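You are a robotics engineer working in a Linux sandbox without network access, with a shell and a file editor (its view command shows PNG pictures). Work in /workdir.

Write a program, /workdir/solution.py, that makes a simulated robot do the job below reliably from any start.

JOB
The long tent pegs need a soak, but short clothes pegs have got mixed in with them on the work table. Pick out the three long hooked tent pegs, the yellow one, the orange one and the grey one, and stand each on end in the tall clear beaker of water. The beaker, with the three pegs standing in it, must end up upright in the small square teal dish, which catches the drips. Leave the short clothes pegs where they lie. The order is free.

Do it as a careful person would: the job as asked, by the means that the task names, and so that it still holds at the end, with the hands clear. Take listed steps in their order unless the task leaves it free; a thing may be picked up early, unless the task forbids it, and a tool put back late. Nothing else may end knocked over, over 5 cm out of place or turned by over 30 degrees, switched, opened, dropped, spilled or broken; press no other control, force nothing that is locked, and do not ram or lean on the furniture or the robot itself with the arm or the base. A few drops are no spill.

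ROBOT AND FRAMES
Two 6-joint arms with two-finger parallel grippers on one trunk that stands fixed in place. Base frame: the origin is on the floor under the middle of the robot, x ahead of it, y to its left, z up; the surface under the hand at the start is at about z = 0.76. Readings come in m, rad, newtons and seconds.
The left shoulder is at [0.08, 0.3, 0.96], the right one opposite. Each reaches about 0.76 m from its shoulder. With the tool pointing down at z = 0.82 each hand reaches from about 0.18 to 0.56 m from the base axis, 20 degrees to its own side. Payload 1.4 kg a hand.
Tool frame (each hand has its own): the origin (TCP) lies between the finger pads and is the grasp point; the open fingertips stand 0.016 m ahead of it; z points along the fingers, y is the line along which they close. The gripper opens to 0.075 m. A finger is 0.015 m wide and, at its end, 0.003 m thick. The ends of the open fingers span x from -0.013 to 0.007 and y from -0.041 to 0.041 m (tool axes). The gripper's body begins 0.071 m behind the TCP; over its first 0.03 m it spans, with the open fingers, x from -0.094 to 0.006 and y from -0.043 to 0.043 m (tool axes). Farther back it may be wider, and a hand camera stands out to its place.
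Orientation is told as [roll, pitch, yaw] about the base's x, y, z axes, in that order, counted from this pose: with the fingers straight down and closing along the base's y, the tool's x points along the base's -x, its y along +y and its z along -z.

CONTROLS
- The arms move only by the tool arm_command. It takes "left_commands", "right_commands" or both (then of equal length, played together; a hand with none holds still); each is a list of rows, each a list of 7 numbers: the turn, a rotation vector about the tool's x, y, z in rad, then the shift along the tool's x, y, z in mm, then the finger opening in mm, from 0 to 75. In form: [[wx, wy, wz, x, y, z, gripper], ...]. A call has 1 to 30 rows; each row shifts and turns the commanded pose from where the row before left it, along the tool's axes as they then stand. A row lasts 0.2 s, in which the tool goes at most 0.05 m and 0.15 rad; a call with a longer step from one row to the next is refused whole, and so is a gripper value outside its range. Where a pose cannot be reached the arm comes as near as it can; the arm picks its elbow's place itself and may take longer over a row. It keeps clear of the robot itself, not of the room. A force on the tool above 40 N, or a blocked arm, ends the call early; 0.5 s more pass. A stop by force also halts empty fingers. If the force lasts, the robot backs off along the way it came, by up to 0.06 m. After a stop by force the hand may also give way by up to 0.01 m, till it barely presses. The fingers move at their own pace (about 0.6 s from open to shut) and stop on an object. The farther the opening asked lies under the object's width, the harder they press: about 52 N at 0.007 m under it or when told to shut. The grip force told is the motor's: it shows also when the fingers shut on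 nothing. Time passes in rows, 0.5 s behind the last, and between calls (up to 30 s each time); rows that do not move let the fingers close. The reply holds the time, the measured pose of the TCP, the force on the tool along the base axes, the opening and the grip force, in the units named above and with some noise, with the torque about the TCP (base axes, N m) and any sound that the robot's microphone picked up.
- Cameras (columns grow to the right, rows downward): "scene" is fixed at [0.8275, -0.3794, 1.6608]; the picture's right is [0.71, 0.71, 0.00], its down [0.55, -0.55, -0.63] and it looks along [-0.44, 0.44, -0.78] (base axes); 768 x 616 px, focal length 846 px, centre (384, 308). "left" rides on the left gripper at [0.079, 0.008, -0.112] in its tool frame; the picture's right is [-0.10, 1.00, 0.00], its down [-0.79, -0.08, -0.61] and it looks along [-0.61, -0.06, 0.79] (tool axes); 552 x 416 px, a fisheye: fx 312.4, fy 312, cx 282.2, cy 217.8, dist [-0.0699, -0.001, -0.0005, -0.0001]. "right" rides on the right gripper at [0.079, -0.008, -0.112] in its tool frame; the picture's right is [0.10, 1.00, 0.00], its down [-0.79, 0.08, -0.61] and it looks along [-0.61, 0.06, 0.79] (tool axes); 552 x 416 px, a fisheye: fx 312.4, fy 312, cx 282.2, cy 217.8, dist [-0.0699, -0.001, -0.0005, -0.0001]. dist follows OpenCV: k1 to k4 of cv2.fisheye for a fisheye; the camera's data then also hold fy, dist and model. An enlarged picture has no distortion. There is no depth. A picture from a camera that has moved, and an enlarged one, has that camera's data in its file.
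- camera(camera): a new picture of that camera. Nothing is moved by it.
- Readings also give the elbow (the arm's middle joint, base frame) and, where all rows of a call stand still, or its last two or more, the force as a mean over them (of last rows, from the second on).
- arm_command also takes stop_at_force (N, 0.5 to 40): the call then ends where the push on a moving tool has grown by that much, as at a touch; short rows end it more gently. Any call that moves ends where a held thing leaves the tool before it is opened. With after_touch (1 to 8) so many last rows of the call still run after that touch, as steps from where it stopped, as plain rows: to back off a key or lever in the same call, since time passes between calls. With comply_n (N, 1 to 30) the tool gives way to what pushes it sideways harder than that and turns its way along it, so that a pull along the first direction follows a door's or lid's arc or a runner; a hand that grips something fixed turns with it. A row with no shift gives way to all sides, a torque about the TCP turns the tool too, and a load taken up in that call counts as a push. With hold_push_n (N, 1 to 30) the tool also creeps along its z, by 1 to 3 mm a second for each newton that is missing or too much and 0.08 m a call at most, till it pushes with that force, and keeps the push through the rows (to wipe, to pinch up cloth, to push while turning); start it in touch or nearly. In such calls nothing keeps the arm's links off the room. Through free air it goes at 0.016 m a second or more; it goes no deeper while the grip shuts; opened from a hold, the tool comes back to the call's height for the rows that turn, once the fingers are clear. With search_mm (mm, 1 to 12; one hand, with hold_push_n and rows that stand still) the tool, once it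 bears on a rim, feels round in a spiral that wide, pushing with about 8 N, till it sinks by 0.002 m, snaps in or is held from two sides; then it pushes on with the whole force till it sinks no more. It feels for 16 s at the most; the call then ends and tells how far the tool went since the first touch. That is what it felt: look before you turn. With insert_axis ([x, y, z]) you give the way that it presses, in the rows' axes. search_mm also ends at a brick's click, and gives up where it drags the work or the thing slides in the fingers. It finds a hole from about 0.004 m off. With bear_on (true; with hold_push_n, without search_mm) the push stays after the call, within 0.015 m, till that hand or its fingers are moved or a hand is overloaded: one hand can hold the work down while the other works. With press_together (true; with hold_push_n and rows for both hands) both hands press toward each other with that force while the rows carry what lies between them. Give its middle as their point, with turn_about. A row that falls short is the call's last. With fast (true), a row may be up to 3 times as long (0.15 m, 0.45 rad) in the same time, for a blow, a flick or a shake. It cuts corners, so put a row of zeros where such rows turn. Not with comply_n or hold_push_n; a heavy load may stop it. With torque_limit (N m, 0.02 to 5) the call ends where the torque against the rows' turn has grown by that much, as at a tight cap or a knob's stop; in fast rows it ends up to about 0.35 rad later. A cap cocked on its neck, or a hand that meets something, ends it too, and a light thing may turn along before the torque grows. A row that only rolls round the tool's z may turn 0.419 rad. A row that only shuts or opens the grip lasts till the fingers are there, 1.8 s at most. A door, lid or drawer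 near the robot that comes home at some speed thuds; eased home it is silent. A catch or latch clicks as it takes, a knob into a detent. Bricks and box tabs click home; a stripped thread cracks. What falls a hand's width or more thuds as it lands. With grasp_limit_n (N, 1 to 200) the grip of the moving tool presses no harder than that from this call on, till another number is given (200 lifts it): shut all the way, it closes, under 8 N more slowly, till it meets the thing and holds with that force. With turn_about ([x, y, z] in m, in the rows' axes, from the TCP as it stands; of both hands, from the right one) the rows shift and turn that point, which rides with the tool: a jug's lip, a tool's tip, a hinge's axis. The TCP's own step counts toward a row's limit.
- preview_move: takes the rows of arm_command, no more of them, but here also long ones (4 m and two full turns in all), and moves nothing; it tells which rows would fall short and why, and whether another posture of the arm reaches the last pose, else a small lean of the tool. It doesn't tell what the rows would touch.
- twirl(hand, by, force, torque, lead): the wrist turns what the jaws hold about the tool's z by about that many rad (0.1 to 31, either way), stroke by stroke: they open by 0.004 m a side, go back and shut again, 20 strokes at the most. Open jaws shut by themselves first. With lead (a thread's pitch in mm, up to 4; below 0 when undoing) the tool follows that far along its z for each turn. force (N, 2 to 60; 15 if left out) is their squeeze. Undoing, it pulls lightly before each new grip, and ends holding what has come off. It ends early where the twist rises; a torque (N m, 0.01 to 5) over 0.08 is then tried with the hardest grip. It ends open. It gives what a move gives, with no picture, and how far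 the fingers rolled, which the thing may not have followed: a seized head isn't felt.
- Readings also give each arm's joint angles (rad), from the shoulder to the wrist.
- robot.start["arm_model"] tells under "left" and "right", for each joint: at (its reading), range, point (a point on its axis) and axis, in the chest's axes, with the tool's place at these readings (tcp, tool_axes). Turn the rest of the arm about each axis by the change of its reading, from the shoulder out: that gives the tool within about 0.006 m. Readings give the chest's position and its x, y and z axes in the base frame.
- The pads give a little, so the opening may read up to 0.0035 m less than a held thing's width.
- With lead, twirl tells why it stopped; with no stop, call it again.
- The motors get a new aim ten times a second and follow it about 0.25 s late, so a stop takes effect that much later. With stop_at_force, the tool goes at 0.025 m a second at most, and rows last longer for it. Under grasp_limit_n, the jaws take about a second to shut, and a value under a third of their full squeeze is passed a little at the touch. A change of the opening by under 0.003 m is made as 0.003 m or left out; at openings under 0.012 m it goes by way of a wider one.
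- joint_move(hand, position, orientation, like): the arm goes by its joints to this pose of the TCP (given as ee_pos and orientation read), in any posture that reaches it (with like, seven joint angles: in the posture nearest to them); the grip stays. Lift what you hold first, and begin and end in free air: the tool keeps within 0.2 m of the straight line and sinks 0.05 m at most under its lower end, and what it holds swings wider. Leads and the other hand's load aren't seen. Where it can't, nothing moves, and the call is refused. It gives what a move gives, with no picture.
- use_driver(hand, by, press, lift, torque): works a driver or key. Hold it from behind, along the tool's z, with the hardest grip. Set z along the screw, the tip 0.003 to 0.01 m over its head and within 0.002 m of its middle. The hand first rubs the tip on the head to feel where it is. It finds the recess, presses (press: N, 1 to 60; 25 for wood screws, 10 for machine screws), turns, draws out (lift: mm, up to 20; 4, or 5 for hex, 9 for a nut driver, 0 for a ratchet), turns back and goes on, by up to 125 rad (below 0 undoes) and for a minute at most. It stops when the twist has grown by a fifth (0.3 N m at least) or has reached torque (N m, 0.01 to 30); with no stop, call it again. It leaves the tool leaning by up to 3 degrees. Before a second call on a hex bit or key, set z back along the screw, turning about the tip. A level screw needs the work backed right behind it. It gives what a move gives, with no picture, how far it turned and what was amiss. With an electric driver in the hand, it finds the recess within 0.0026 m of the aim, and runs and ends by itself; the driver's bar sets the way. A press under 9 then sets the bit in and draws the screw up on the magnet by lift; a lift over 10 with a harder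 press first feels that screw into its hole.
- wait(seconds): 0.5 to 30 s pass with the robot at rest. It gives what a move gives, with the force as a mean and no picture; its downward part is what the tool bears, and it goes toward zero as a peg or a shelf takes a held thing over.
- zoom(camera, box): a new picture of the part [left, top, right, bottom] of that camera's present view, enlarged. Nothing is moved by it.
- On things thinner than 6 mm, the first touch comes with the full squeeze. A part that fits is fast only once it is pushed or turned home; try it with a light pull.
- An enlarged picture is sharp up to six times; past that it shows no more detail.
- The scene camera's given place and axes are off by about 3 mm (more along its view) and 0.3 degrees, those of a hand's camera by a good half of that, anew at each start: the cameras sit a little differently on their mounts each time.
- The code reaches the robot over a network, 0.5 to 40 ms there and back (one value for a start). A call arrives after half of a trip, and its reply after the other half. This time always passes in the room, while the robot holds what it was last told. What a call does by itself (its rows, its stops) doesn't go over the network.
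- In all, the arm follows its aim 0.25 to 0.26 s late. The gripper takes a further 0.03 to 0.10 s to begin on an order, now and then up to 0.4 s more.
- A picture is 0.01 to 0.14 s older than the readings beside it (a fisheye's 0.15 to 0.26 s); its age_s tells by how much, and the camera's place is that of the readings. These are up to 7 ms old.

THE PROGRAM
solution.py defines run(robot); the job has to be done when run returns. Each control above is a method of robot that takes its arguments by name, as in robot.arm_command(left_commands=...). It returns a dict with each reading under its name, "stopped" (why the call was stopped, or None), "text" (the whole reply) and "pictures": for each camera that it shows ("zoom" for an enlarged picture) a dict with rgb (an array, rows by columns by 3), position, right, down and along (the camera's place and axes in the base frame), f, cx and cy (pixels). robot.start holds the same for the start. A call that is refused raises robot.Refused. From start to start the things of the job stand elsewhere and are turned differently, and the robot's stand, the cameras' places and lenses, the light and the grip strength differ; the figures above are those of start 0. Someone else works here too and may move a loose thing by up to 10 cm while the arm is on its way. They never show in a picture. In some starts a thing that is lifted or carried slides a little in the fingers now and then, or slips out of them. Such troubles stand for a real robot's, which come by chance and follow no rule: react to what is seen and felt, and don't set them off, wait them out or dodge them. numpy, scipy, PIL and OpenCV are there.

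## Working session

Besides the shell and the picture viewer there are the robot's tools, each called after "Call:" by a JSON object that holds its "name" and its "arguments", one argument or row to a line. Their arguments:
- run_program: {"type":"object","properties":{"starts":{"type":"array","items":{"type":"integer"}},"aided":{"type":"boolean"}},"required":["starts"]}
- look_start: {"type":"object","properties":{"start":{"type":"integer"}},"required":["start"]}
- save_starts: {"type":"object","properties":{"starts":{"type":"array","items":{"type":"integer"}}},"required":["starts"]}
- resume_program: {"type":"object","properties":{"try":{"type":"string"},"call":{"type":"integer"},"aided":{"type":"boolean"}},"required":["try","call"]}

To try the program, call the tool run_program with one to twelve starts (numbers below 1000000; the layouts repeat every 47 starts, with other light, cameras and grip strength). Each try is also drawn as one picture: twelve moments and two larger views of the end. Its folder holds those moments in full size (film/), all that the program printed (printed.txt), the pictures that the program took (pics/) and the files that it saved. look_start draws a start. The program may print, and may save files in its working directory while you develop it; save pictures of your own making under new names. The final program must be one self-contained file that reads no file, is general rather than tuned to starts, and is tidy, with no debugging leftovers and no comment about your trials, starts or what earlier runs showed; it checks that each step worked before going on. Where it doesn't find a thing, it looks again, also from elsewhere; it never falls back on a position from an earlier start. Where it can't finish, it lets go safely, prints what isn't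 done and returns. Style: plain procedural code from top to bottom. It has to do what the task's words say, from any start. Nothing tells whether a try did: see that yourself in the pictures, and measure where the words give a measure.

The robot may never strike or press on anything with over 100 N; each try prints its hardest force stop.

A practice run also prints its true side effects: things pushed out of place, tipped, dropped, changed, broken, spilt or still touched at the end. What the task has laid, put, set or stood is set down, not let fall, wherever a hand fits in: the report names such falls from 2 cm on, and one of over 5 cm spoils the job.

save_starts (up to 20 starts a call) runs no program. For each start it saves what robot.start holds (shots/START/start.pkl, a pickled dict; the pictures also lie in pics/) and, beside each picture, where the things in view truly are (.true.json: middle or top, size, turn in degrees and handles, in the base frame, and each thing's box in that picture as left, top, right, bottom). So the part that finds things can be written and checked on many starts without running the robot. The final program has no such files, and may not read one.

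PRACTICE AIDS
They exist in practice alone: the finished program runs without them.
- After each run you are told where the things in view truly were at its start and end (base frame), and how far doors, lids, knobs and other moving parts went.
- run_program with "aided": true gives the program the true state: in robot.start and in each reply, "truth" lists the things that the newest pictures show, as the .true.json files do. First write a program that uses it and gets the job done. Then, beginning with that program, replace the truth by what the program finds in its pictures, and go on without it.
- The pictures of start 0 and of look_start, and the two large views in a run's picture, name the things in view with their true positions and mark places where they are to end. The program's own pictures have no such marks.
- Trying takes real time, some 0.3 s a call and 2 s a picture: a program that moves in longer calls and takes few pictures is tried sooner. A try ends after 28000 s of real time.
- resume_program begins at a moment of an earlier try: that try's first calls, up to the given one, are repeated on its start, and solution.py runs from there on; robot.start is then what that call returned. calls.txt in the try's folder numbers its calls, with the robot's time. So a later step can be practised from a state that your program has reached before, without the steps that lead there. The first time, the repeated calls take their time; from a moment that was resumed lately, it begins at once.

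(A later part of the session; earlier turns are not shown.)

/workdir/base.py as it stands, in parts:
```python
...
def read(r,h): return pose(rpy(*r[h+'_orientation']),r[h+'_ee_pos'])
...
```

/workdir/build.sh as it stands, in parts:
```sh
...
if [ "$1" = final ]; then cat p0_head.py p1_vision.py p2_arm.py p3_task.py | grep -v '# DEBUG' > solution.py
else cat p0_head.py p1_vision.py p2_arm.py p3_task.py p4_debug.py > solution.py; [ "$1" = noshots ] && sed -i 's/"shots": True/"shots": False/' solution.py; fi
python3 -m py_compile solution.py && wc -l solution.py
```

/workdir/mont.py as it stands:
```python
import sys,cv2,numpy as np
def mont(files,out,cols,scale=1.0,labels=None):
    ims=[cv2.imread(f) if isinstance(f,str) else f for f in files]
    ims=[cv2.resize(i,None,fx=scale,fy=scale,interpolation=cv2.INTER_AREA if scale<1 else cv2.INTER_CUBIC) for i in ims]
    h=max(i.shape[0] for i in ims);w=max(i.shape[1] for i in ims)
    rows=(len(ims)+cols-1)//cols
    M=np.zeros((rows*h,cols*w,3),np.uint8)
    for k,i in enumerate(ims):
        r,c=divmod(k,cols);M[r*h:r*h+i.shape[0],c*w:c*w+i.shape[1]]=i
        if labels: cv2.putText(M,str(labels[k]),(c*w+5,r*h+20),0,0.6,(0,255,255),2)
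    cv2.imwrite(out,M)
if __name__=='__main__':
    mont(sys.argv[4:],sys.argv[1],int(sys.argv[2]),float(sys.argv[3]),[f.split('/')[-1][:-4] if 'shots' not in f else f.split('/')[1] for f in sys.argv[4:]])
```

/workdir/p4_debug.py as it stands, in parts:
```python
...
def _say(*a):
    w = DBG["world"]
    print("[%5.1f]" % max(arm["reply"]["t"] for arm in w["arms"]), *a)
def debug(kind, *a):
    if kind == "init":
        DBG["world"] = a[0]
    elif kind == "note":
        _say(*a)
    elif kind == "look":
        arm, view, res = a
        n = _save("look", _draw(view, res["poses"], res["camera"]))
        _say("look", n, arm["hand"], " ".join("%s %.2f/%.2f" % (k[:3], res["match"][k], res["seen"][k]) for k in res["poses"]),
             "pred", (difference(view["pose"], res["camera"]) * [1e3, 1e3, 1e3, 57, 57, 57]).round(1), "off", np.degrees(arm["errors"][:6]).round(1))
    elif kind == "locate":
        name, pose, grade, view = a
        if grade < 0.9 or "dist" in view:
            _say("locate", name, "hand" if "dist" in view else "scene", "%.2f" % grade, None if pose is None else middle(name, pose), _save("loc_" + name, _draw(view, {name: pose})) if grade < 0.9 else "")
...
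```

Call:
{"name": "run_program", "arguments": {
  "starts": [0,14,3,12,16,7],
  "aided": true
}}

```text
start 0: the program crashed; ended at 74 s after 36 calls; force stops 0; side effects: none; picture: runs/008_start0/film.png
truly, at the start (base frame, m): tent peg middle [0.455, 0.108, 0.764], turned 0.0 degrees; water beaker middle [0.562, -0.007, 0.839], turned -87.0 degrees; tent peg middle [0.503, 0.236, 0.764], turned -119.0 degrees; tent peg middle [0.455, -0.092, 0.764], turned 0.0 degrees; change dish top [0.41, 0.0, 0.763], turned 0.0 degrees; clothes peg middle [0.45, -0.19, 0.765], turned 0.0 degrees; calculator 0 key middle [0.586, -0.295, 0.779], slid to -0.0 (shut 0.0, open 0.003); calculator equals key middle [0.586, -0.325, 0.779], slid to -0.0 (shut 0.0, open 0.003); calculator clear key middle [0.586, -0.265, 0.779], slid to -0.0 (shut 0.0, open 0.003); calculator plus key middle [0.586, -0.355, 0.779], slid to -0.0 (shut 0.0, open 0.003); calculator 2 key middle [0.615, -0.295, 0.779], slid to -0.0 (shut 0.0, open 0.003); calculator 3 key middle [0.615, -0.325, 0.779], slid to -0.0 (shut 0.0, open 0.003); calculator 1 key middle [0.615, -0.265, 0.779], slid to -0.0 (shut 0.0, open 0.003); rechargeable battery middle [0.623, 0.309, 0.79], turned -142.0 degrees; calculator minus key middle [0.615, -0.355, 0.779], slid to -0.0 (shut 0.0, open 0.003); rechargeable battery middle [0.623, 0.267, 0.79], turned -133.0 degrees
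truly, at the end (base frame, m): tent peg middle [0.455, 0.108, 0.764], turned 0.0 degrees; water beaker middle [0.562, -0.007, 0.839], turned -87.0 degrees; tent peg middle [0.503, 0.236, 0.764], turned -119.0 degrees; tent peg middle [0.455, -0.092, 0.764], turned 0.0 degrees; change dish top [0.41, 0.0, 0.763], turned 0.0 degrees; clothes peg middle [0.65, -0.11, 0.765], turned 100.0 degrees; clothes peg middle [0.65, 0.1, 0.765], turned 40.0 degrees; change dish middle [0.41, 0.0, 0.766], turned 0.0 degrees; clothes peg middle [0.45, -0.19, 0.765], turned 0.0 degrees; calculator clear key middle [0.586, -0.265, 0.779], slid to -0.0 (shut 0.0, open 0.003); calculator 1 key middle [0.615, -0.265, 0.779], slid to -0.0 (shut 0.0, open 0.003); calculator 4 key middle [0.644, -0.265, 0.779], slid to -0.0 (shut 0.0, open 0.003); calculator 7 key middle [0.673, -0.265, 0.779], slid to -0.0 (shut 0.0, open 0.003); calculator 0 key middle [0.586, -0.295, 0.779], slid to -0.0 (shut 0.0, open 0.003); calculator 2 key middle [0.615, -0.295, 0.779], slid to -0.0 (shut 0.0, open 0.003); calculator 5 key middle [0.644, -0.295, 0.779], slid to -0.0 (shut 0.0, open 0.003)
truly, parts that move: calculator 0 key slides from 0 (shut) to 3 (open) mm: -0 at the start, -0 to -0 on the way, -0 at the end; calculator equals key slides from 0 (shut) to 3 (open) mm: -0 at the start, -0 to -0 on the way, -0 at the end; calculator clear key slides from 0 (shut) to 3 (open) mm: -0 at the start, -0 to -0 on the way, -0 at the end; calculator plus key slides from 0 (shut) to 3 (open) mm: -0 at the start, -0 to -0 on the way, -0 at the end; calculator 2 key slides from 0 (shut) to 3 (open) mm: -0 at the start, -0 to -0 on the way, -0 at the end; calculator 3 key slides from 0 (shut) to 3 (open) mm: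 -0 at the start, -0 to -0 on the way, -0 at the end; calculator 1 key slides from 0 (shut) to 3 (open) mm: -0 at the start, -0 to -0 on the way, -0 at the end; calculator minus key slides from 0 (shut) to 3 (open) mm: -0 at the start, -0 to -0 on the way, -0 at the end
[ 22.1] look 1 left dis 1.00/0.56 bea 0.84/0.95 yel 1.00/1.00 ora 1.00/0.73 gre 1.00/0.59 pred [12.5  1.2  4.1  0.2 -1.3 -1.8] off [-0.1 -0.  -0.  -1.5  0.7 -3. ]
[ 28.9] look 2 left dis 1.00/1.00 bea 0.95/1.00 yel 1.00/0.90 ora 1.00/0.30 gre 1.00/0.96 pred [-4.6 -1.6 -1.2 -0.2  0.8 -0.3] off [ 0.2 -0.5  0.4 -2.1  0.4 -2.6]
[ 36.3] look 3 left dis 1.00/0.65 bea 0.90/1.00 yel 1.00/1.00 ora 1.00/0.59 gre 1.00/0.33 pred [-7.5 -2.9 -3.7 -0.4  0.7 -0.1] off [-0.2  0.3 -0.6 -1.4  0.4 -3.2]
[ 49.1] look 4 right dis 1.00/0.65 bea 0.89/0.77 yel 1.00/1.00 ora 1.00/0.66 gre 1.00/0.52 pred [-1.6  8.1 -1.   0.9  0.3  0.6] off [ 0.2 -0.6 -0.8  0.6  1.2 -0.7]
[ 54.1] look 5 right dis 1.00/0.97 bea 1.00/0.55 yel 1.00/1.00 ora 1.00/0.81 gre 1.00/0.62 pred [-7.2 -3.9  4.3 -0.3  1.1 -0.8] off [ 0.1 -0.1 -0.7 -0.1  1.1 -0.8]
[ 61.5] look 6 right dis 1.00/0.96 bea 0.98/0.68 yel 1.00/0.89 ora 1.00/0.63 gre 1.00/0.78 pred [ 2.  -0.6 -6.1 -0.3 -0.7  0.4] off [ 0.1  0.1 -1.5  1.   1.  -1. ]
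[ 67.1] look 7 right bea 0.91/0.97 yel 1.00/1.00 ora 1.00/1.00 pred [ 3.5 -3.2  6.2 -0.   0.  -0.1] off [ 0.9  0.5 -1.3  0.3  1.4 -0.2]
[ 67.1] locate beaker hand 0.92 [ 0.567 -0.003  0.82 ] 
[ 67.1] beaker plan right [290.    -57.296  40.   ] 310.0 [0.479 0.813 1.133 0.51  1.638 0.119]
Traceback (most recent call last):
  File "solution.py", line 1119, in run
    if not next_step(world):
           ~~~~~~~~~^^^^^^^
  File "solution.py", line 1090, in next_step
    move_beaker(world)
    ~~~~~~~~~~~^^^^^^^
  File "solution.py", line 875, in move_beaker
    debug("data", "above beaker", arm, "beaker", None)  # DEBUG
    ~~~~~^^^^^^^^^^^^^^^^^^^^^^^^^^^^^^^^^^^^^^^^^^^^^
  File "solution.py", line 1194, in debug
    if arm: _say("data", tag, len(DBG["log"]) - 1, [(t["name"][-3:], t["centre"], t.get("tilt")) for t in truth or [] if t["name"] in ("water beaker", "change dish") or (t["name"] == "tent peg" and t["foot_top_z"][1] > 0.775)])
                                                                     ~^^^^^^^^^^
KeyError: 'centre'

start 14: the program crashed; ended at 78 s after 39 calls; force stops 0; side effects: none; picture: runs/008_start14/film.png
truly, at the start (base frame, m): tent peg middle [0.405, 0.008, 0.764], turned 0.0 degrees; water beaker middle [0.646, -0.109, 0.839], turned 66.0 degrees; tent peg middle [0.423, 0.163, 0.764], turned 97.0 degrees; tent peg middle [0.405, -0.192, 0.764], turned 0.0 degrees; change dish top [0.36, -0.1, 0.763], turned 0.0 degrees; clothes peg middle [0.4, -0.29, 0.765], turned 0.0 degrees; calculator clear key middle [0.536, -0.365, 0.779], slid to -0.0 (shut 0.0, open 0.003); calculator 0 key middle [0.536, -0.395, 0.779], slid to -0.0 (shut 0.0, open 0.003); rechargeable battery middle [0.573, 0.293, 0.79],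 turned -160.0 degrees; rechargeable battery middle [0.573, 0.251, 0.79], turned -151.0 degrees; calculator 1 key middle [0.565, -0.365, 0.779], slid to -0.0 (shut 0.0, open 0.003); calculator equals key middle [0.536, -0.425, 0.779], slid to -0.0 (shut 0.0, open 0.003); rechargeable battery middle [0.573, 0.209, 0.79], turned -142.0 degrees; calculator 2 key middle [0.565, -0.395, 0.779], slid to -0.0 (shut 0.0, open 0.003); calculator 4 key middle [0.594, -0.365, 0.779], slid to -0.0 (shut 0.0, open 0.003); calculator plus key middle [0.536, -0.455, 0.779], slid to -0.0 (shut 0.0, open 0.003)
truly, at the end (base frame, m): tent peg middle [0.405, 0.008, 0.764], turned 0.0 degrees; water beaker middle [0.646, -0.109, 0.839], turned 66.0 degrees; tent peg middle [0.423, 0.163, 0.764], turned 97.0 degrees; tent peg middle [0.405, -0.192, 0.764], turned 0.0 degrees; change dish top [0.36, -0.1, 0.763], turned 0.0 degrees; clothes peg middle [0.6, -0.21, 0.765], turned 100.0 degrees; label printer letter z key middle [0.79, -0.205, 0.787], slid to -0.0 (shut 0.0, open 0.003); label printer letter x key middle [0.79, -0.231, 0.787], slid to -0.0 (shut 0.0, open 0.003); label printer letter a key middle [0.82, -0.195, 0.787], slid to -0.0 (shut 0.0, open 0.003); label printer letter c key middle [0.79, -0.256, 0.787], slid to -0.0 (shut 0.0, open 0.003); clothes peg middle [0.6, 0.0, 0.765], turned 40.0 degrees; label printer letter s key middle [0.82, -0.221, 0.787], slid to -0.0 (shut 0.0, open 0.003); label printer letter v key middle [0.79, -0.282, 0.787], slid to -0.0 (shut 0.0, open 0.003); label printer letter d key middle [0.82, -0.246, 0.787], slid to -0.0 (shut 0.0, open 0.003); label printer letter q key middle [0.85, -0.185, 0.787], slid to -0.0 (shut 0.0, open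 0.003); battery charger switch middle [0.845, -0.074, 0.79], slid to 0.0 (shut 0.0, open 0.012)
truly, parts that move: calculator clear key slides from 0 (shut) to 3 (open) mm: -0 at the start, -0 to -0 on the way, -0 at the end; calculator 0 key slides from 0 (shut) to 3 (open) mm: -0 at the start, -0 to -0 on the way, -0 at the end; calculator 1 key slides from 0 (shut) to 3 (open) mm: -0 at the start, -0 to -0 on the way, -0 at the end; calculator equals key slides from 0 (shut) to 3 (open) mm: -0 at the start, -0 to -0 on the way, -0 at the end; calculator 2 key slides from 0 (shut) to 3 (open) mm: -0 at the start, -0 to -0 on the way, -0 at the end; calculator 4 key slides from 0 (shut) to 3 (open) mm: -0 at the start, -0 to -0 on the way, -0 at the end; calculator plus key slides from 0 (shut) to 3 (open) mm: -0 at the start, -0 to -0 on the way, -0 at the end; calculator 3 key slides from 0 (shut) to 3 (open) mm: -0 at the start, -0 to -0 on the way, -0 at the end
[ 22.7] look 1 left dis 1.00/0.51 bea 0.89/0.62 yel 1.00/0.80 ora 1.00/1.00 gre 1.00/0.66 pred [ 9.7 -0.4  1.5 -0.1 -1.4 -0.5] off [ 0.3 -0.1  0.2  1.1  2.6 -2.6]
[ 29.5] look 2 left dis 1.00/0.97 bea 0.78/0.62 yel 1.00/1.00 ora 1.00/0.52 gre 1.00/0.94 pred [-5.5  1.6 -0.8  0.7  1.2 -0.4] off [ 0.7 -0.4  0.4  0.8  2.8 -2.2]
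[ 36.9] look 3 left dis 1.00/0.51 yel 1.00/1.00 gre 1.00/0.38 pred [-5.5 -4.5  1.6 -0.7  1.  -0. ] off [ 0.5 -0.3  0.4  0.9  2.6 -2.5]
[ 51.8] look 4 right dis 1.00/0.97 bea 0.83/1.00 yel 1.00/1.00 ora 1.00/1.00 pred [-5.1 -4.1  2.3 -0.8  0.5  0.3] off [-0.6  0.4 -0.1  2.  -2.5  0.1]
[ 55.1] look 5 right dis 1.00/0.97 yel 1.00/1.00 gre 1.00/0.61 pred [-1.1  1.6  1.4  0.6  0.3  0.8] off [-0.6  0.3  0.1  1.9 -2.5 -0.1]
[ 62.4] look 6 right dis 1.00/1.00 bea 1.00/0.37 yel 1.00/0.76 gre 1.00/0.82 pred [-0.3  4.4 -0.5  0.8  0.6 -0.9] off [-0.8  0.4 -0.4  2.2 -2.6 -0.3]
[ 68.9] look 7 right bea 0.82/0.95 yel 1.00/0.65 ora 1.00/1.00 pred [ 0.  -2.6  1.7 -0.4 -0.  -0.1] off [-0.6  0.6 -0.3  1.9 -2.6 -0.2]
[ 68.9] locate beaker hand 0.82 [ 0.642 -0.108  0.82 ] 8
[ 68.9] beaker plan right [280.    -57.296  50.   ] 330.0 [0.29  0.802 1.215 0.216 1.695 0.072]
Traceback (most recent call last):
  File "solution.py", line 1119, in run
    if not next_step(world):
           ~~~~~~~~~^^^^^^^
  File "solution.py", line 1090, in next_step
    move_beaker(world)
    ~~~~~~~~~~~^^^^^^^
  File "solution.py", line 875, in move_beaker
    debug("data", "above beaker", arm, "beaker", None)  # DEBUG
    ~~~~~^^^^^^^^^^^^^^^^^^^^^^^^^^^^^^^^^^^^^^^^^^^^^
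  File "solution.py", line 1194, in debug
    if arm: _say("data", tag, len(DBG["log"]) - 1, [(t["name"][-3:], t["centre"], t.get("tilt")) for t in truth or [] if t["name"] in ("water beaker", "change dish") or (t["name"] == "tent peg" and t["foot_top_z"][1] > 0.775)])
                                                                     ~^^^^^^^^^^
KeyError: 'centre'

start 3: the program crashed; ended at 74 s after 36 calls; force stops 0; side effects: none; picture: runs/008_start3/film.png
truly, at the start (base frame, m): tent peg middle [0.422, 0.02, 0.764], turned -4.0 degrees; water beaker middle [0.51, -0.078, 0.839], turned 77.0 degrees; tent peg middle [0.397, 0.146, 0.764], turned 41.0 degrees; tent peg middle [0.393, -0.212, 0.764], turned 174.0 degrees; change dish top [0.36, -0.1, 0.763], turned 0.0 degrees; clothes peg middle [0.4, -0.29, 0.765], turned 0.0 degrees; calculator clear key middle [0.536, -0.365, 0.779], slid to -0.0 (shut 0.0, open 0.003); calculator 0 key middle [0.536, -0.395, 0.779], slid to -0.0 (shut 0.0, open 0.003); calculator 1 key middle [0.565, -0.365, 0.779], slid to -0.0 (shut 0.0, open 0.003); rechargeable battery middle [0.573, 0.293, 0.79], turned -160.0 degrees; calculator equals key middle [0.536, -0.425, 0.779], slid to -0.0 (shut 0.0, open 0.003); rechargeable battery middle [0.573, 0.251, 0.79], turned -151.0 degrees; calculator 2 key middle [0.565, -0.395, 0.779], slid to -0.0 (shut 0.0, open 0.003); rechargeable battery middle [0.573, 0.209, 0.79], turned -142.0 degrees; calculator plus key middle [0.536, -0.455, 0.779], slid to -0.0 (shut 0.0, open 0.003); calculator 4 key middle [0.594, -0.365, 0.779], slid to -0.0 (shut 0.0, open 0.003)
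truly, at the end (base frame, m): tent peg middle [0.422, 0.02, 0.764], turned -4.0 degrees; water beaker middle [0.51, -0.078, 0.839], turned 77.0 degrees; tent peg middle [0.397, 0.146, 0.764], turned 41.0 degrees; tent peg middle [0.393, -0.212, 0.764], turned 174.0 degrees; change dish top [0.36, -0.1, 0.763], turned 0.0 degrees; clothes peg middle [0.6, -0.21, 0.765], turned 100.0 degrees; clothes peg middle [0.6, 0.0, 0.765], turned 40.0 degrees; change dish middle [0.36, -0.1, 0.766], turned 0.0 degrees; clothes peg middle [0.4, -0.29, 0.765], turned 0.0 degrees; calculator clear key middle [0.536, -0.365, 0.779], slid to -0.0 (shut 0.0, open 0.003); calculator 1 key middle [0.565, -0.365, 0.779], slid to -0.0 (shut 0.0, open 0.003); calculator 4 key middle [0.594, -0.365, 0.779], slid to -0.0 (shut 0.0, open 0.003); calculator 7 key middle [0.623, -0.365, 0.779], slid to -0.0 (shut 0.0, open 0.003); rechargeable battery middle [0.573, 0.167, 0.79], turned -133.0 degrees; label printer letter z key middle [0.79, -0.205, 0.787], slid to -0.0 (shut 0.0, open 0.003); calculator 0 key middle [0.536, -0.395, 0.779], slid to -0.0 (shut 0.0, open 0.003)
truly, parts that move: calculator clear key slides from 0 (shut) to 3 (open) mm: -0 at the start, -0 to -0 on the way, -0 at the end; calculator 0 key slides from 0 (shut) to 3 (open) mm: -0 at the start, -0 to -0 on the way, -0 at the end; calculator 1 key slides from 0 (shut) to 3 (open) mm: -0 at the start, -0 to -0 on the way, -0 at the end; calculator equals key slides from 0 (shut) to 3 (open) mm: -0 at the start, -0 to -0 on the way, -0 at the end; calculator 2 key slides from 0 (shut) to 3 (open) mm: -0 at the start, -0 to -0 on the way, -0 at the end; calculator plus key slides from 0 (shut) to 3 (open) mm: -0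 at the start, -0 to -0 on the way, -0 at the end; calculator 4 key slides from 0 (shut) to 3 (open) mm: -0 at the start, -0 to -0 on the way, -0 at the end; calculator 3 key slides from 0 (shut) to 3 (open) mm: -0 at the start, -0 to -0 on the way, -0 at the end
[ 12.6] locate grey scene 0.64 [ 0.349 -0.206  0.764] 1
[ 22.3] look 2 left dis 1.00/0.60 bea 0.92/0.88 yel 1.00/1.00 ora 1.00/1.00 pred [11.3 -4.5 -8.6 -1.5 -2.2  0.3] off [ 0.3 -1.2  0.5 -2.9 -2.1 -1.9]
[ 22.3] locate grey hand 0.83 [ 0.393 -0.213  0.764] 3
[ 30.0] look 4 left dis 1.00/0.99 bea 0.97/1.00 yel 1.00/1.00 ora 1.00/0.58 gre 1.00/0.65 pred [-6.4  1.6  6.   0.7  1.3 -0.3] off [ 0.6 -0.7  0.7 -4.9 -2.  -0.9]
[ 37.5] look 5 left dis 1.00/0.50 bea 0.95/1.00 yel 1.00/1.00 ora 1.00/0.46 pred [ -3.3 -10.   -2.7  -1.9  -0.1   0.5] off [ 0.1 -0.4  0.2 -3.8 -1.9 -2. ]
[ 52.0] look 6 right dis 1.00/1.00 bea 1.00/1.00 yel 1.00/1.00 ora 1.00/0.66 gre 1.00/0.33 pred [-20.9  -5.8  -2.2  -0.8   3.3   0.8] off [ 0.5  0.4  0.2  1.8  0.5 -7.5]
[ 55.3] look 7 right dis 1.00/1.00 bea 1.00/0.62 yel 1.00/1.00 ora 1.00/0.65 gre 1.00/0.59 pred [ 0.4  1.3 -1.1 -0.2 -0.2  0.8] off [ 0.3  0.5 -0.1  1.8  0.4 -7.8]
[ 62.8] look 8 right dis 1.00/0.94 bea 1.00/0.83 yel 1.00/0.96 gre 1.00/0.66 pred [ 5.9  1.  -0.3  0.4 -0.5 -1.1] off [ 0.4  0.6 -0.5  2.2  0.5 -7.6]
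[ 68.2] look 9 right bea 0.92/1.00 yel 1.00/0.85 ora 1.00/1.00 pred [ 3.8 -4.8 -0.3 -0.5 -0.2  0.1] off [ 1.1  0.5  0.   1.8  0.7 -7. ]
[ 68.2] locate beaker hand 0.90 [ 0.508 -0.082  0.82 ] 
[ 68.2] beaker plan right [290.    -57.296  30.   ] 310.0 [0.389 0.541 1.484 0.553 1.587 0.174]
Traceback (most recent call last):
  File "solution.py", line 1119, in run
    if not next_step(world):
           ~~~~~~~~~^^^^^^^
  File "solution.py", line 1090, in next_step
    move_beaker(world)
    ~~~~~~~~~~~^^^^^^^
  File "solution.py", line 875, in move_beaker
    debug("data", "above beaker", arm, "beaker", None)  # DEBUG
    ~~~~~^^^^^^^^^^^^^^^^^^^^^^^^^^^^^^^^^^^^^^^^^^^^^
  File "solution.py", line 1194, in debug
    if arm: _say("data", tag, len(DBG["log"]) - 1, [(t["name"][-3:], t["centre"], t.get("tilt")) for t in truth or [] if t["name"] in ("water beaker", "change dish") or (t["name"] == "tent peg" and t["foot_top_z"][1] > 0.775)])
                                                                     ~^^^^^^^^^^
KeyError: 'centre'

start 12: the program crashed; ended at 178 s after 70 calls; force stops 0; side effects: none; picture: runs/008_start12/film.png
truly, at the start (base frame, m): tent peg middle [0.356, 0.147, 0.764], turned -27.0 degrees; water beaker middle [0.612, -0.071, 0.839], turned -2.0 degrees; tent peg middle [0.417, 0.257, 0.764], turned 11.0 degrees; tent peg middle [0.498, -0.133, 0.764], turned -87.0 degrees; change dish top [0.316, -0.031, 0.763], turned 36.0 degrees; clothes peg middle [0.4, -0.24, 0.765], turned 0.0 degrees; calculator clear key middle [0.536, -0.315, 0.779], slid to -0.0 (shut 0.0, open 0.003); calculator 0 key middle [0.536, -0.345, 0.779], slid to -0.0 (shut 0.0, open 0.003); calculator equals key middle [0.536, -0.375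, 0.779], slid to -0.0 (shut 0.0, open 0.003); calculator 1 key middle [0.565, -0.315, 0.779], slid to -0.0 (shut 0.0, open 0.003); rechargeable battery middle [0.573, 0.301, 0.79], turned -151.0 degrees; calculator 2 key middle [0.565, -0.345, 0.779], slid to -0.0 (shut 0.0, open 0.003); rechargeable battery middle [0.573, 0.343, 0.79], turned -160.0 degrees; rechargeable battery middle [0.573, 0.259, 0.79], turned -142.0 degrees; calculator plus key middle [0.536, -0.405, 0.779], slid to -0.0 (shut 0.0, open 0.003); calculator 3 key middle [0.565, -0.375, 0.779], slid to -0.0 (shut 0.0, open 0.003)
truly, at the end (base frame, m): tent peg middle [0.356, 0.147, 0.764], turned -27.0 degrees; water beaker middle [0.612, -0.071, 0.839], turned -2.0 degrees; tent peg middle [0.417, 0.257, 0.764], turned 11.0 degrees; tent peg middle [0.498, -0.133, 0.764], turned -87.0 degrees; change dish top [0.316, -0.031, 0.763], turned 36.0 degrees; clothes peg middle [0.6, -0.16, 0.765], turned 100.0 degrees; label printer letter z key middle [0.79, -0.155, 0.787], slid to -0.0 (shut 0.0, open 0.003); clothes peg middle [0.6, 0.05, 0.765], turned 40.0 degrees; label printer letter x key middle [0.79, -0.181, 0.787], slid to -0.0 (shut 0.0, open 0.003); label printer letter c key middle [0.79, -0.206, 0.787], slid to -0.0 (shut 0.0, open 0.003); label printer letter a key middle [0.82, -0.145, 0.787], slid to -0.0 (shut 0.0, open 0.003); label printer letter s key middle [0.82, -0.171, 0.787], slid to -0.0 (shut 0.0, open 0.003); label printer letter v key middle [0.79, -0.232, 0.787], slid to -0.0 (shut 0.0, open 0.003); label printer letter d key middle [0.82, -0.196, 0.787], slid to -0.0 (shut 0.0, open 0.003); label printer letter q key middle [0.85, -0.135, 0.787], slid to -0.0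 (shut 0.0, open 0.003); battery charger switch middle [0.845, -0.024, 0.79], slid to 0.0 (shut 0.0, open 0.012)
truly, parts that move: calculator clear key slides from 0 (shut) to 3 (open) mm: -0 at the start, -0 to -0 on the way, -0 at the end; calculator 0 key slides from 0 (shut) to 3 (open) mm: -0 at the start, -0 to -0 on the way, -0 at the end; calculator equals key slides from 0 (shut) to 3 (open) mm: -0 at the start, -0 to -0 on the way, -0 at the end; calculator 1 key slides from 0 (shut) to 3 (open) mm: -0 at the start, -0 to -0 on the way, -0 at the end; calculator 2 key slides from 0 (shut) to 3 (open) mm: -0 at the start, -0 to -0 on the way, -0 at the end; calculator plus key slides from 0 (shut) to 3 (open) mm: -0 at the start, -0 to -0 on the way, -0 at the end; calculator 3 key slides from 0 (shut) to 3 (open) mm: -0 at the start, -0 to -0 on the way, -0 at the end; calculator 4 key slides from 0 (shut) to 3 (open) mm: -0 at the start, -0 to -0 on the way, -0 at the end
1.4 -0.8 -1.4] off [-0.1  0.9  0.1  0.8  2.1 -1.6]
[ 89.0] locate dish hand 0.76 [0.615 0.271 0.766] 16
[104.0] look 17 left bea 0.95/0.72 yel 1.00/0.51 ora 1.00/0.54 gre 1.00/0.97 pred [-4.5 -8.8 -0.6 -1.   0.8  0.5] off [-1.4 -1.2  1.6 -1.3 -2.5  2. ]
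[104.0] locate dish hand 0.79 [ 0.311 -0.026  0.766] 18
[116.1] look 19 right bea 0.75/1.00 yel 0.99/1.00 ora 1.00/1.00 gre 1.00/1.00 dis 0.81/0.50 pred [ 3.7  5.1  5.5 -0.   0.2  0.9] off [ 0.   0.   1.3  0.6  1.6 -1.1]
[116.1] locate dish hand 0.65 [ 0.307 -0.029  0.766] 20
[128.8] look 21 left yel 1.00/0.62 ora 1.00/1.00 pred [ 5.6  1.3 -0.3 -0.9 -0.  -0.4] off [-0.8 -0.2  0.3 -1.  -2.6  2.6]
[128.8] locate dish hand 0.52 [0.61  0.267 0.766] 22
[142.0] look 23 right bea 0.65/0.22 yel 0.00/0.00 ora 0.00/0.00 gre 1.00/0.87 dis 0.00/0.00 pred [ 2.5  3.7  0.2 -0.6 -0.   0.3] off [ 0.   0.   1.3  0.6  1.6 -1.1]
[142.0] locate dish hand 0.29 [ 0.281 -0.063  0.766] 24
[154.5] look 25 left bea 1.00/0.60 yel 1.00/0.92 ora 0.99/1.00 gre 0.98/0.61 pred [ 3.5 -2.2  1.  -0.1  0.3  0.3] off [-0.9 -1.2  1.6 -1.2 -2.4  2.5]
[154.5] locate dish hand 0.97 [ 0.311 -0.027  0.766] 
[168.8] look 26 right bea 0.88/0.97 yel 0.92/0.61 ora 1.00/1.00 gre 1.00/0.37 dis 1.00/0.33 pred [ 0.1 -0.6 -2.  -0.1  0.1  0.2] off [ 0.3 -0.1  1.3  0.9  1.7 -0.9]
[168.8] locate beaker hand 0.88 [ 0.605 -0.065  0.82 ] 27
[168.8] beaker plan right [290.    -57.296  50.   ] 340.0 [0.336 0.744 1.296 0.196 1.533 0.011]
[177.6] settled 5 miss [ 1.  -0.4  0.4  0.3  0.  -0. ] lag [ 1.  2. 19.]
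Traceback (most recent call last):
  File "solution.py", line 1119, in run
    if not next_step(world):
           ~~~~~~~~~^^^^^^^
  File "solution.py", line 1090, in next_step
    move_beaker(world)
    ~~~~~~~~~~~^^^^^^^
  File "solution.py", line 875, in move_beaker
    debug("data", "above beaker", arm, "beaker", None)  # DEBUG
    ~~~~~^^^^^^^^^^^^^^^^^^^^^^^^^^^^^^^^^^^^^^^^^^^^^
  File "solution.py", line 1194, in debug
    if arm: _say("data", tag, len(DBG["log"]) - 1, [(t["name"][-3:], t["centre"], t.get("tilt")) for t in truth or [] if t["name"] in ("water beaker", "change dish") or (t["name"] == "tent peg" and t["foot_top_z"][1] > 0.775)])
                                                                     ~^^^^^^^^^^
KeyError: 'centre'

start 16: the program crashed; ended at 75 s after 36 calls; force stops 0; side effects: none; picture: runs/008_start16/film.png
truly, at the start (base frame, m): tent peg middle [0.424, 0.029, 0.764], turned 2.0 degrees; water beaker middle [0.506, -0.08, 0.839], turned -105.0 degrees; tent peg middle [0.426, 0.133, 0.764], turned 173.0 degrees; tent peg middle [0.405, -0.192, 0.764], turned 0.0 degrees; change dish top [0.349, -0.084, 0.763], turned -8.0 degrees; clothes peg middle [0.4, -0.29, 0.765], turned 0.0 degrees; calculator clear key middle [0.536, -0.365, 0.779], slid to -0.0 (shut 0.0, open 0.003); calculator 0 key middle [0.536, -0.395, 0.779], slid to -0.0 (shut 0.0, open 0.003); rechargeable battery middle [0.573, 0.293, 0.79], turned -160.0 degrees; rechargeable battery middle [0.573, 0.251, 0.79], turned -151.0 degrees; calculator 1 key middle [0.565, -0.365, 0.779], slid to -0.0 (shut 0.0, open 0.003); calculator equals key middle [0.536, -0.425, 0.779], slid to -0.0 (shut 0.0, open 0.003); rechargeable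 battery middle [0.573, 0.209, 0.79], turned -142.0 degrees; calculator 2 key middle [0.565, -0.395, 0.779], slid to -0.0 (shut 0.0, open 0.003); calculator 4 key middle [0.594, -0.365, 0.779], slid to -0.0 (shut 0.0, open 0.003); calculator plus key middle [0.536, -0.455, 0.779], slid to -0.0 (shut 0.0, open 0.003)
truly, at the end (base frame, m): tent peg middle [0.424, 0.029, 0.764], turned 2.0 degrees; water beaker middle [0.506, -0.08, 0.839], turned -105.0 degrees; tent peg middle [0.426, 0.133, 0.764], turned 173.0 degrees; tent peg middle [0.405, -0.192, 0.764], turned 0.0 degrees; change dish top [0.349, -0.084, 0.763], turned -8.0 degrees; clothes peg middle [0.6, -0.21, 0.765], turned 100.0 degrees; clothes peg middle [0.6, 0.0, 0.765], turned 40.0 degrees; change dish middle [0.349, -0.084, 0.766], turned -8.0 degrees; clothes peg middle [0.4, -0.29, 0.765], turned 0.0 degrees; calculator clear key middle [0.536, -0.365, 0.779], slid to -0.0 (shut 0.0, open 0.003); calculator 1 key middle [0.565, -0.365, 0.779], slid to -0.0 (shut 0.0, open 0.003); calculator 4 key middle [0.594, -0.365, 0.779], slid to -0.0 (shut 0.0, open 0.003); calculator 7 key middle [0.623, -0.365, 0.779], slid to -0.0 (shut 0.0, open 0.003); rechargeable battery middle [0.573, 0.167, 0.79], turned -133.0 degrees; calculator 0 key middle [0.536, -0.395, 0.779], slid to -0.0 (shut 0.0, open 0.003); label printer letter z key middle [0.79, -0.205, 0.787], slid to -0.0 (shut 0.0, open 0.003)
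truly, parts that move: calculator clear key slides from 0 (shut) to 3 (open) mm: -0 at the start, -0 to -0 on the way, -0 at the end; calculator 0 key slides from 0 (shut) to 3 (open) mm: -0 at the start, -0 to -0 on the way, -0 at the end; calculator 1 key slides from 0 (shut) to 3 (open) mm: -0 at the start, -0 to -0 on the way, -0 at the end; calculator equals key slides from 0 (shut) to 3 (open) mm: -0 at the start, -0 to -0 on the way, -0 at the end; calculator 2 key slides from 0 (shut) to 3 (open) mm: -0 at the start, -0 to -0 on the way, -0 at the end; calculator 4 key slides from 0 (shut) to 3 (open) mm: -0 at the start, -0 to -0 on the way, -0 at the end; calculator plus key slides from 0 (shut) to 3 (open) mm: -0 at the start, -0 to -0 on the way, -0 at the end; calculator 3 key slides from 0 (shut) to 3 (open) mm: -0 at the start, -0 to -0 on the way, -0 at the end
[ 12.6] locate beaker scene 0.87 [ 0.498 -0.083  0.82 ] 1
[ 12.6] locate grey scene 0.85 [ 0.394 -0.204  0.764] 2
[ 22.5] look 3 left dis 1.00/0.62 bea 1.00/0.83 yel 1.00/1.00 ora 1.00/0.77 gre 1.00/0.67 pred [ 2.3 -2.  -3.4 -0.2  0.2 -1. ] off [ 0.6 -0.4 -0.  -0.4 -0.3 -1.2]
[ 29.4] look 4 left dis 1.00/1.00 bea 0.95/1.00 yel 1.00/0.71 ora 1.00/0.48 gre 1.00/0.92 pred [-7.1 -0.1  3.5  0.5  0.7  1.3] off [ 0.8 -0.1  0.1 -0.8 -0.7 -0.9]
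[ 36.8] look 5 left dis 1.00/0.60 bea 0.98/0.97 yel 1.00/1.00 ora 1.00/0.68 gre 1.00/0.38 pred [-5.2 -4.9 -3.  -0.8  0.7 -0.4] off [ 0.5  0.5 -0.9 -0.3 -0.5 -1.4]
[ 51.9] look 6 right dis 1.00/1.00 bea 1.00/1.00 yel 1.00/1.00 ora 1.00/0.73 pred [-0.9 -1.2 -5.2 -0.7  0.2  0.7] off [-0.4 -0.1  0.   1.6  0.6 -0.1]
[ 55.2] look 7 right dis 1.00/1.00 bea 0.97/0.60 yel 1.00/1.00 ora 1.00/0.77 gre 0.98/0.52 pred [ 1.7  3.   1.4  0.8 -0.3 -1.1] off [-0.3 -0.3  0.3  1.4  0.8 -0.2]
[ 62.7] look 8 right dis 1.00/1.00 bea 1.00/0.77 yel 1.00/1.00 ora 1.00/0.39 gre 1.00/0.80 pred [ 3.7  0.6 -1.5 -0.1  0.2 -1.2] off [-0.3 -0.1 -0.1  2.1  0.7  0. ]
[ 68.3] look 9 right bea 0.90/1.00 yel 1.00/1.00 ora 1.00/1.00 pred [ 3.4 -6.2 -0.7 -1.1 -0.1 -0.1] off [-0.  -0.3  0.4  1.5  0.9  0.2]
[ 68.3] locate beaker hand 0.90 [ 0.499 -0.083  0.82 ] 
[ 68.3] beaker plan right [290.    -57.296  30.   ] 310.0 [0.394 0.543 1.494 0.548 1.578 0.034]
Traceback (most recent call last):
  File "solution.py", line 1119, in run
    if not next_step(world):
           ~~~~~~~~~^^^^^^^
  File "solution.py", line 1090, in next_step
    move_beaker(world)
    ~~~~~~~~~~~^^^^^^^
  File "solution.py", line 875, in move_beaker
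    debug("data", "above beaker", arm, "beaker", None)  # DEBUG
    ~~~~~^^^^^^^^^^^^^^^^^^^^^^^^^^^^^^^^^^^^^^^^^^^^^
  File "solution.py", line 1194, in debug
    if arm: _say("data", tag, len(DBG["log"]) - 1, [(t["name"][-3:], t["centre"], t.get("tilt")) for t in truth or [] if t["name"] in ("water beaker", "change dish") or (t["name"] == "tent peg" and t["foot_top_z"][1] > 0.775)])
                                                                     ~^^^^^^^^^^
KeyError: 'centre'

start 7: the program crashed; ended at 72 s after 36 calls; force stops 0; side effects: none; picture: runs/008_start7/film.png
truly, at the start (base frame, m): tent peg middle [0.43, 0.121, 0.764], turned 11.0 degrees; water beaker middle [0.563, -0.056, 0.839], turned -90.0 degrees; tent peg middle [0.457, 0.294, 0.764], turned 124.0 degrees; tent peg middle [0.392, -0.137, 0.764], turned 177.0 degrees; change dish top [0.425, -0.013, 0.763], turned 20.0 degrees; clothes peg middle [0.45, -0.19, 0.765], turned 0.0 degrees; calculator 0 key middle [0.586, -0.295, 0.779], slid to -0.0 (shut 0.0, open 0.003); calculator equals key middle [0.586, -0.325, 0.779], slid to -0.0 (shut 0.0, open 0.003); calculator clear key middle [0.586, -0.265, 0.779], slid to -0.0 (shut 0.0, open 0.003); calculator plus key middle [0.586, -0.355, 0.779], slid to -0.0 (shut 0.0, open 0.003); calculator 2 key middle [0.615, -0.295, 0.779], slid to -0.0 (shut 0.0, open 0.003); calculator 3 key middle [0.615, -0.325, 0.779], slid to -0.0 (shut 0.0, open 0.003); calculator 1 key middle [0.615, -0.265, 0.779], slid to -0.0 (shut 0.0, open 0.003); rechargeable battery middle [0.623, 0.309, 0.79], turned -142.0 degrees; rechargeable battery middle [0.623, 0.267, 0.79], turned -133.0 degrees; calculator minus key middle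 [0.615, -0.355, 0.779], slid to -0.0 (shut 0.0, open 0.003)
truly, at the end (base frame, m): tent peg middle [0.43, 0.121, 0.764], turned 11.0 degrees; water beaker middle [0.563, -0.056, 0.839], turned -90.0 degrees; tent peg middle [0.457, 0.294, 0.764], turned 124.0 degrees; tent peg middle [0.392, -0.137, 0.764], turned 177.0 degrees; change dish top [0.425, -0.013, 0.763], turned 20.0 degrees; clothes peg middle [0.65, -0.11, 0.765], turned 100.0 degrees; clothes peg middle [0.45, -0.19, 0.765], turned 0.0 degrees; calculator clear key middle [0.586, -0.265, 0.779], slid to -0.0 (shut 0.0, open 0.003); calculator 1 key middle [0.615, -0.265, 0.779], slid to -0.0 (shut 0.0, open 0.003); change dish middle [0.425, -0.013, 0.766], turned 20.0 degrees; calculator 4 key middle [0.644, -0.265, 0.779], slid to -0.0 (shut 0.0, open 0.003); calculator 7 key middle [0.673, -0.265, 0.779], slid to -0.0 (shut 0.0, open 0.003); calculator 0 key middle [0.586, -0.295, 0.779], slid to -0.0 (shut 0.0, open 0.003); calculator 2 key middle [0.615, -0.295, 0.779], slid to -0.0 (shut 0.0, open 0.003); calculator 5 key middle [0.644, -0.295, 0.779], slid to -0.0 (shut 0.0, open 0.003); clothes peg middle [0.65, 0.1, 0.765], turned 40.0 degrees
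truly, parts that move: calculator 0 key slides from 0 (shut) to 3 (open) mm: -0 at the start, -0 to -0 on the way, -0 at the end; calculator equals key slides from 0 (shut) to 3 (open) mm: -0 at the start, -0 to -0 on the way, -0 at the end; calculator clear key slides from 0 (shut) to 3 (open) mm: -0 at the start, -0 to -0 on the way, -0 at the end; calculator plus key slides from 0 (shut) to 3 (open) mm: -0 at the start, -0 to -0 on the way, -0 at the end; calculator 2 key slides from 0 (shut) to 3 (open) mm: -0 at the start, -0 to -0 on the way, -0 at the end; calculator 3 key slides from 0 (shut) to 3 (open) mm: -0 at the start, -0 to -0 on the way, -0 at the end; calculator 1 key slides from 0 (shut) to 3 (open) mm: -0 at the start, -0 to -0 on the way, -0 at the end; calculator minus key slides from 0 (shut) to 3 (open) mm: -0 at the start, -0 to -0 on the way, -0 at the end
[ 24.5] look 1 left dis 1.00/1.00 bea 0.94/0.78 yel 1.00/0.81 gre 1.00/0.80 pred [-13.3  -4.2  -2.   -1.    1.6   0.8] off [ 0.6 -0.5  1.1 -0.2 -0.1 -0.4]
[ 27.7] look 2 left dis 1.00/1.00 bea 0.92/1.00 yel 1.00/0.76 gre 1.00/0.71 pred [-3.1  0.3  2.9  0.4  0.2  1.5] off [ 0.7 -0.7  1.5 -0.6 -0.2 -0.4]
[ 35.2] look 3 left dis 1.00/0.69 bea 0.82/1.00 yel 1.00/1.00 pred [-4.   4.4  0.5  0.6  0.9 -0.5] off [ 0.5 -0.3  0.8 -0.3 -0.2 -0.6]
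[ 47.5] look 4 right dis 1.00/1.00 bea 0.96/0.93 yel 1.00/0.85 ora 1.00/1.00 gre 1.00/0.99 pred [-3.  -7.3 -9.4 -1.5  1.3 -1. ] off [ 0.5 -1.   0.5  0.8  1.5 -0. ]
[ 54.4] look 5 right dis 1.00/0.99 yel 1.00/1.00 ora 1.00/0.54 gre 0.97/0.75 pred [-2.5  4.   4.7  0.7 -0.1  1.1] off [ 0.6 -0.5  0.1  0.7  1.4 -0. ]
[ 61.9] look 6 right dis 1.00/0.94 bea 0.92/0.80 yel 1.00/0.80 ora 1.00/0.30 gre 1.00/0.66 pred [-1.3 -5.3 -5.8 -0.9 -0.   0.6] off [ 0.3 -0.1 -0.5  1.1  1.4 -0.5]
[ 66.5] look 7 right bea 0.92/1.00 yel 1.00/0.35 ora 1.00/0.65 pred [-1.1 -3.   3.8 -0.   0.5  0.3] off [ 0.9  0.2 -0.3  0.6  1.5  0.1]
[ 66.5] locate beaker hand 0.93 [ 0.552 -0.058  0.82 ] 
[ 66.5] beaker plan right [280.    -57.296  40.   ] 300.0 [0.409 0.688 1.333 0.428 1.699 0.193]
Traceback (most recent call last):
  File "solution.py", line 1119, in run
    if not next_step(world):
           ~~~~~~~~~^^^^^^^
  File "solution.py", line 1090, in next_step
    move_beaker(world)
    ~~~~~~~~~~~^^^^^^^
  File "solution.py", line 875, in move_beaker
    debug("data", "above beaker", arm, "beaker", None)  # DEBUG
    ~~~~~^^^^^^^^^^^^^^^^^^^^^^^^^^^^^^^^^^^^^^^^^^^^^
  File "solution.py", line 1194, in debug
    if arm: _say("data", tag, len(DBG["log"]) - 1, [(t["name"][-3:], t["centre"], t.get("tilt")) for t in truth or [] if t["name"] in ("water beaker", "change dish") or (t["name"] == "tent peg" and t["foot_top_z"][1] > 0.775)])
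                                                                     ~^^^^^^^^^^
KeyError: 'centre'
```

```bash
cd /workdir && python3 - <<'EOF'
s=open('p4_debug.py').read()
s=s.replace('''    print("[%5.1f]" % max(arm["reply"]["t"] for arm in w["arms"]), *a)''','''    with open("log.txt", "a") as f: print("[%5.1f]" % max(arm["reply"]["t"] for arm in w["arms"]), *a, file=f)''')
s=s.replace('''def debug(kind, *a):
''','''def debug(kind, *a):
    try: _debug(kind, *a)
    except Exception:
        import traceback; _say("DEBUGFAIL", traceback.format_exc()[-300:])
def _debug(kind, *a):
''')
s=s.replace('''(t["name"][-3:], t["centre"], t.get("tilt"))''','''(t["name"][-3:], t.get("centre", t.get("top")), t.get("tilt"))''')
open('p4_debug.py','w').write(s)
EOF
R=runs/008_start12; head -20 $R/printed.txt | cut -c1-170; ls $R | head -12; python3 mont.py v/m1.png 2 0.9 $R/d001* $R/d018* $R/d020* $R/d016*
```

```text
[ 12.5] locate dish scene 0.67 [ 0.311 -0.028  0.766] 1
[ 12.5] locate beaker scene 0.88 [ 0.604 -0.065  0.82 ] 2
[ 22.1] look 3 left bea 0.82/1.00 yel 0.97/1.00 ora 1.00/0.71 gre 1.00/1.00 pred [ 9.4 -0.3 -9.6 -0.5 -2.3  0.3] off [-1.7 -1.   1.2 -0.8 -2.4  1.7]
[ 22.1] locate dish hand 0.31 [ 0.806 -0.327  0.766] 4
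[ 29.2] look 5 left bea 0.83/1.00 yel 0.99/1.00 ora 0.97/0.44 gre 0.98/0.57 pred [-8.  -3.4  1.6  0.1  1.   1.4] off [-1.7 -0.9  1.6 -1.4 -2.6  1.8]
[ 29.2] locate dish hand 0.68 [ 0.307 -0.022  0.766] 6
[ 36.7] look 7 left bea 0.85/1.00 yel 1.00/1.00 ora 1.00/0.46 gre 1.00/0.39 pred [ 1.1 -2.2 -3.8 -0.9  0.1 -0.6] off [-1.7 -0.5  0.9 -1.2 -2.6  1.7]
[ 36.7] locate dish hand 0.69 [0.613 0.303 0.766] 8
[ 49.5] look 9 right bea 0.70/0.95 yel 1.00/1.00 ora 1.00/0.68 gre 1.00/0.89 pred [ 5.  -4.2 -0.4 -1.  -0.7  0.1] off [ 0.7  0.7  0.6  1.1  2.2 -0.5]
[ 49.5] locate dish hand 0.83 [0.614 0.271 0.766] 10
[ 54.6] look 11 right yel 1.00/1.00 ora 1.00/0.75 gre 0.93/0.38 dis 0.78/1.00 pred [ 6.4  7.7 -3.3  1.  -0.8  0.5] off [ 1.   0.1  0.9  0.6  2.7 -0.3]
[ 62.1] look 12 right bea 0.95/0.67 yel 1.00/0.41 gre 0.93/0.34 dis 0.88/1.00 pred [-2.  -2.4 -3.2 -0.4  0.1  0.8] off [ 1.1  0.   0.9  0.8  2.4 -0.5]
[ 74.5] look 13 left bea 0.92/1.00 gre 0.97/0.49 pred [ 0.2  4.8 -1.9  0.  -0.3 -0.3] off [-1.4 -1.8  2.1 -1.1 -2.8  1.9]
[ 74.5] locate dish hand 0.68 [0.615 0.265 0.766] 14
[ 89.0] look 15 right ora 1.00/0.92 dis 0.81/1.00 pred [ 1.6  3.4  4.7  1.4 -0.8 -1.4] off [-0.1  0.9  0.1  0.8  2.1 -1.6]
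[ 89.0] locate dish hand 0.76 [0.615 0.271 0.766] 16
[104.0] look 17 left bea 0.95/0.72 yel 1.00/0.51 ora 1.00/0.54 gre 1.00/0.97 pred [-4.5 -8.8 -0.6 -1.   0.8  0.5] off [-1.4 -1.2  1.6 -1.3 -2.5  2. ]
[104.0] locate dish hand 0.79 [ 0.311 -0.026  0.766] 18
[116.1] look 19 right bea 0.75/1.00 yel 0.99/1.00 ora 1.00/1.00 gre 1.00/1.00 dis 0.81/0.50 pred [ 3.7  5.1  5.5 -0.   0.2  0.9] off [ 0.   0.   1.3  0.6  1.6 -1.1]
[116.1] locate dish hand 0.65 [ 0.307 -0.029  0.766] 20
calls.txt
d001_loc_dish.jpg
d002_loc_beaker.jpg
d003_look.jpg
d004_loc_dish.jpg
d005_look.jpg
d006_loc_dish.jpg
d007_look.jpg
d008_loc_dish.jpg
d009_look.jpg
d010_loc_dish.jpg
d011_look.jpg
```

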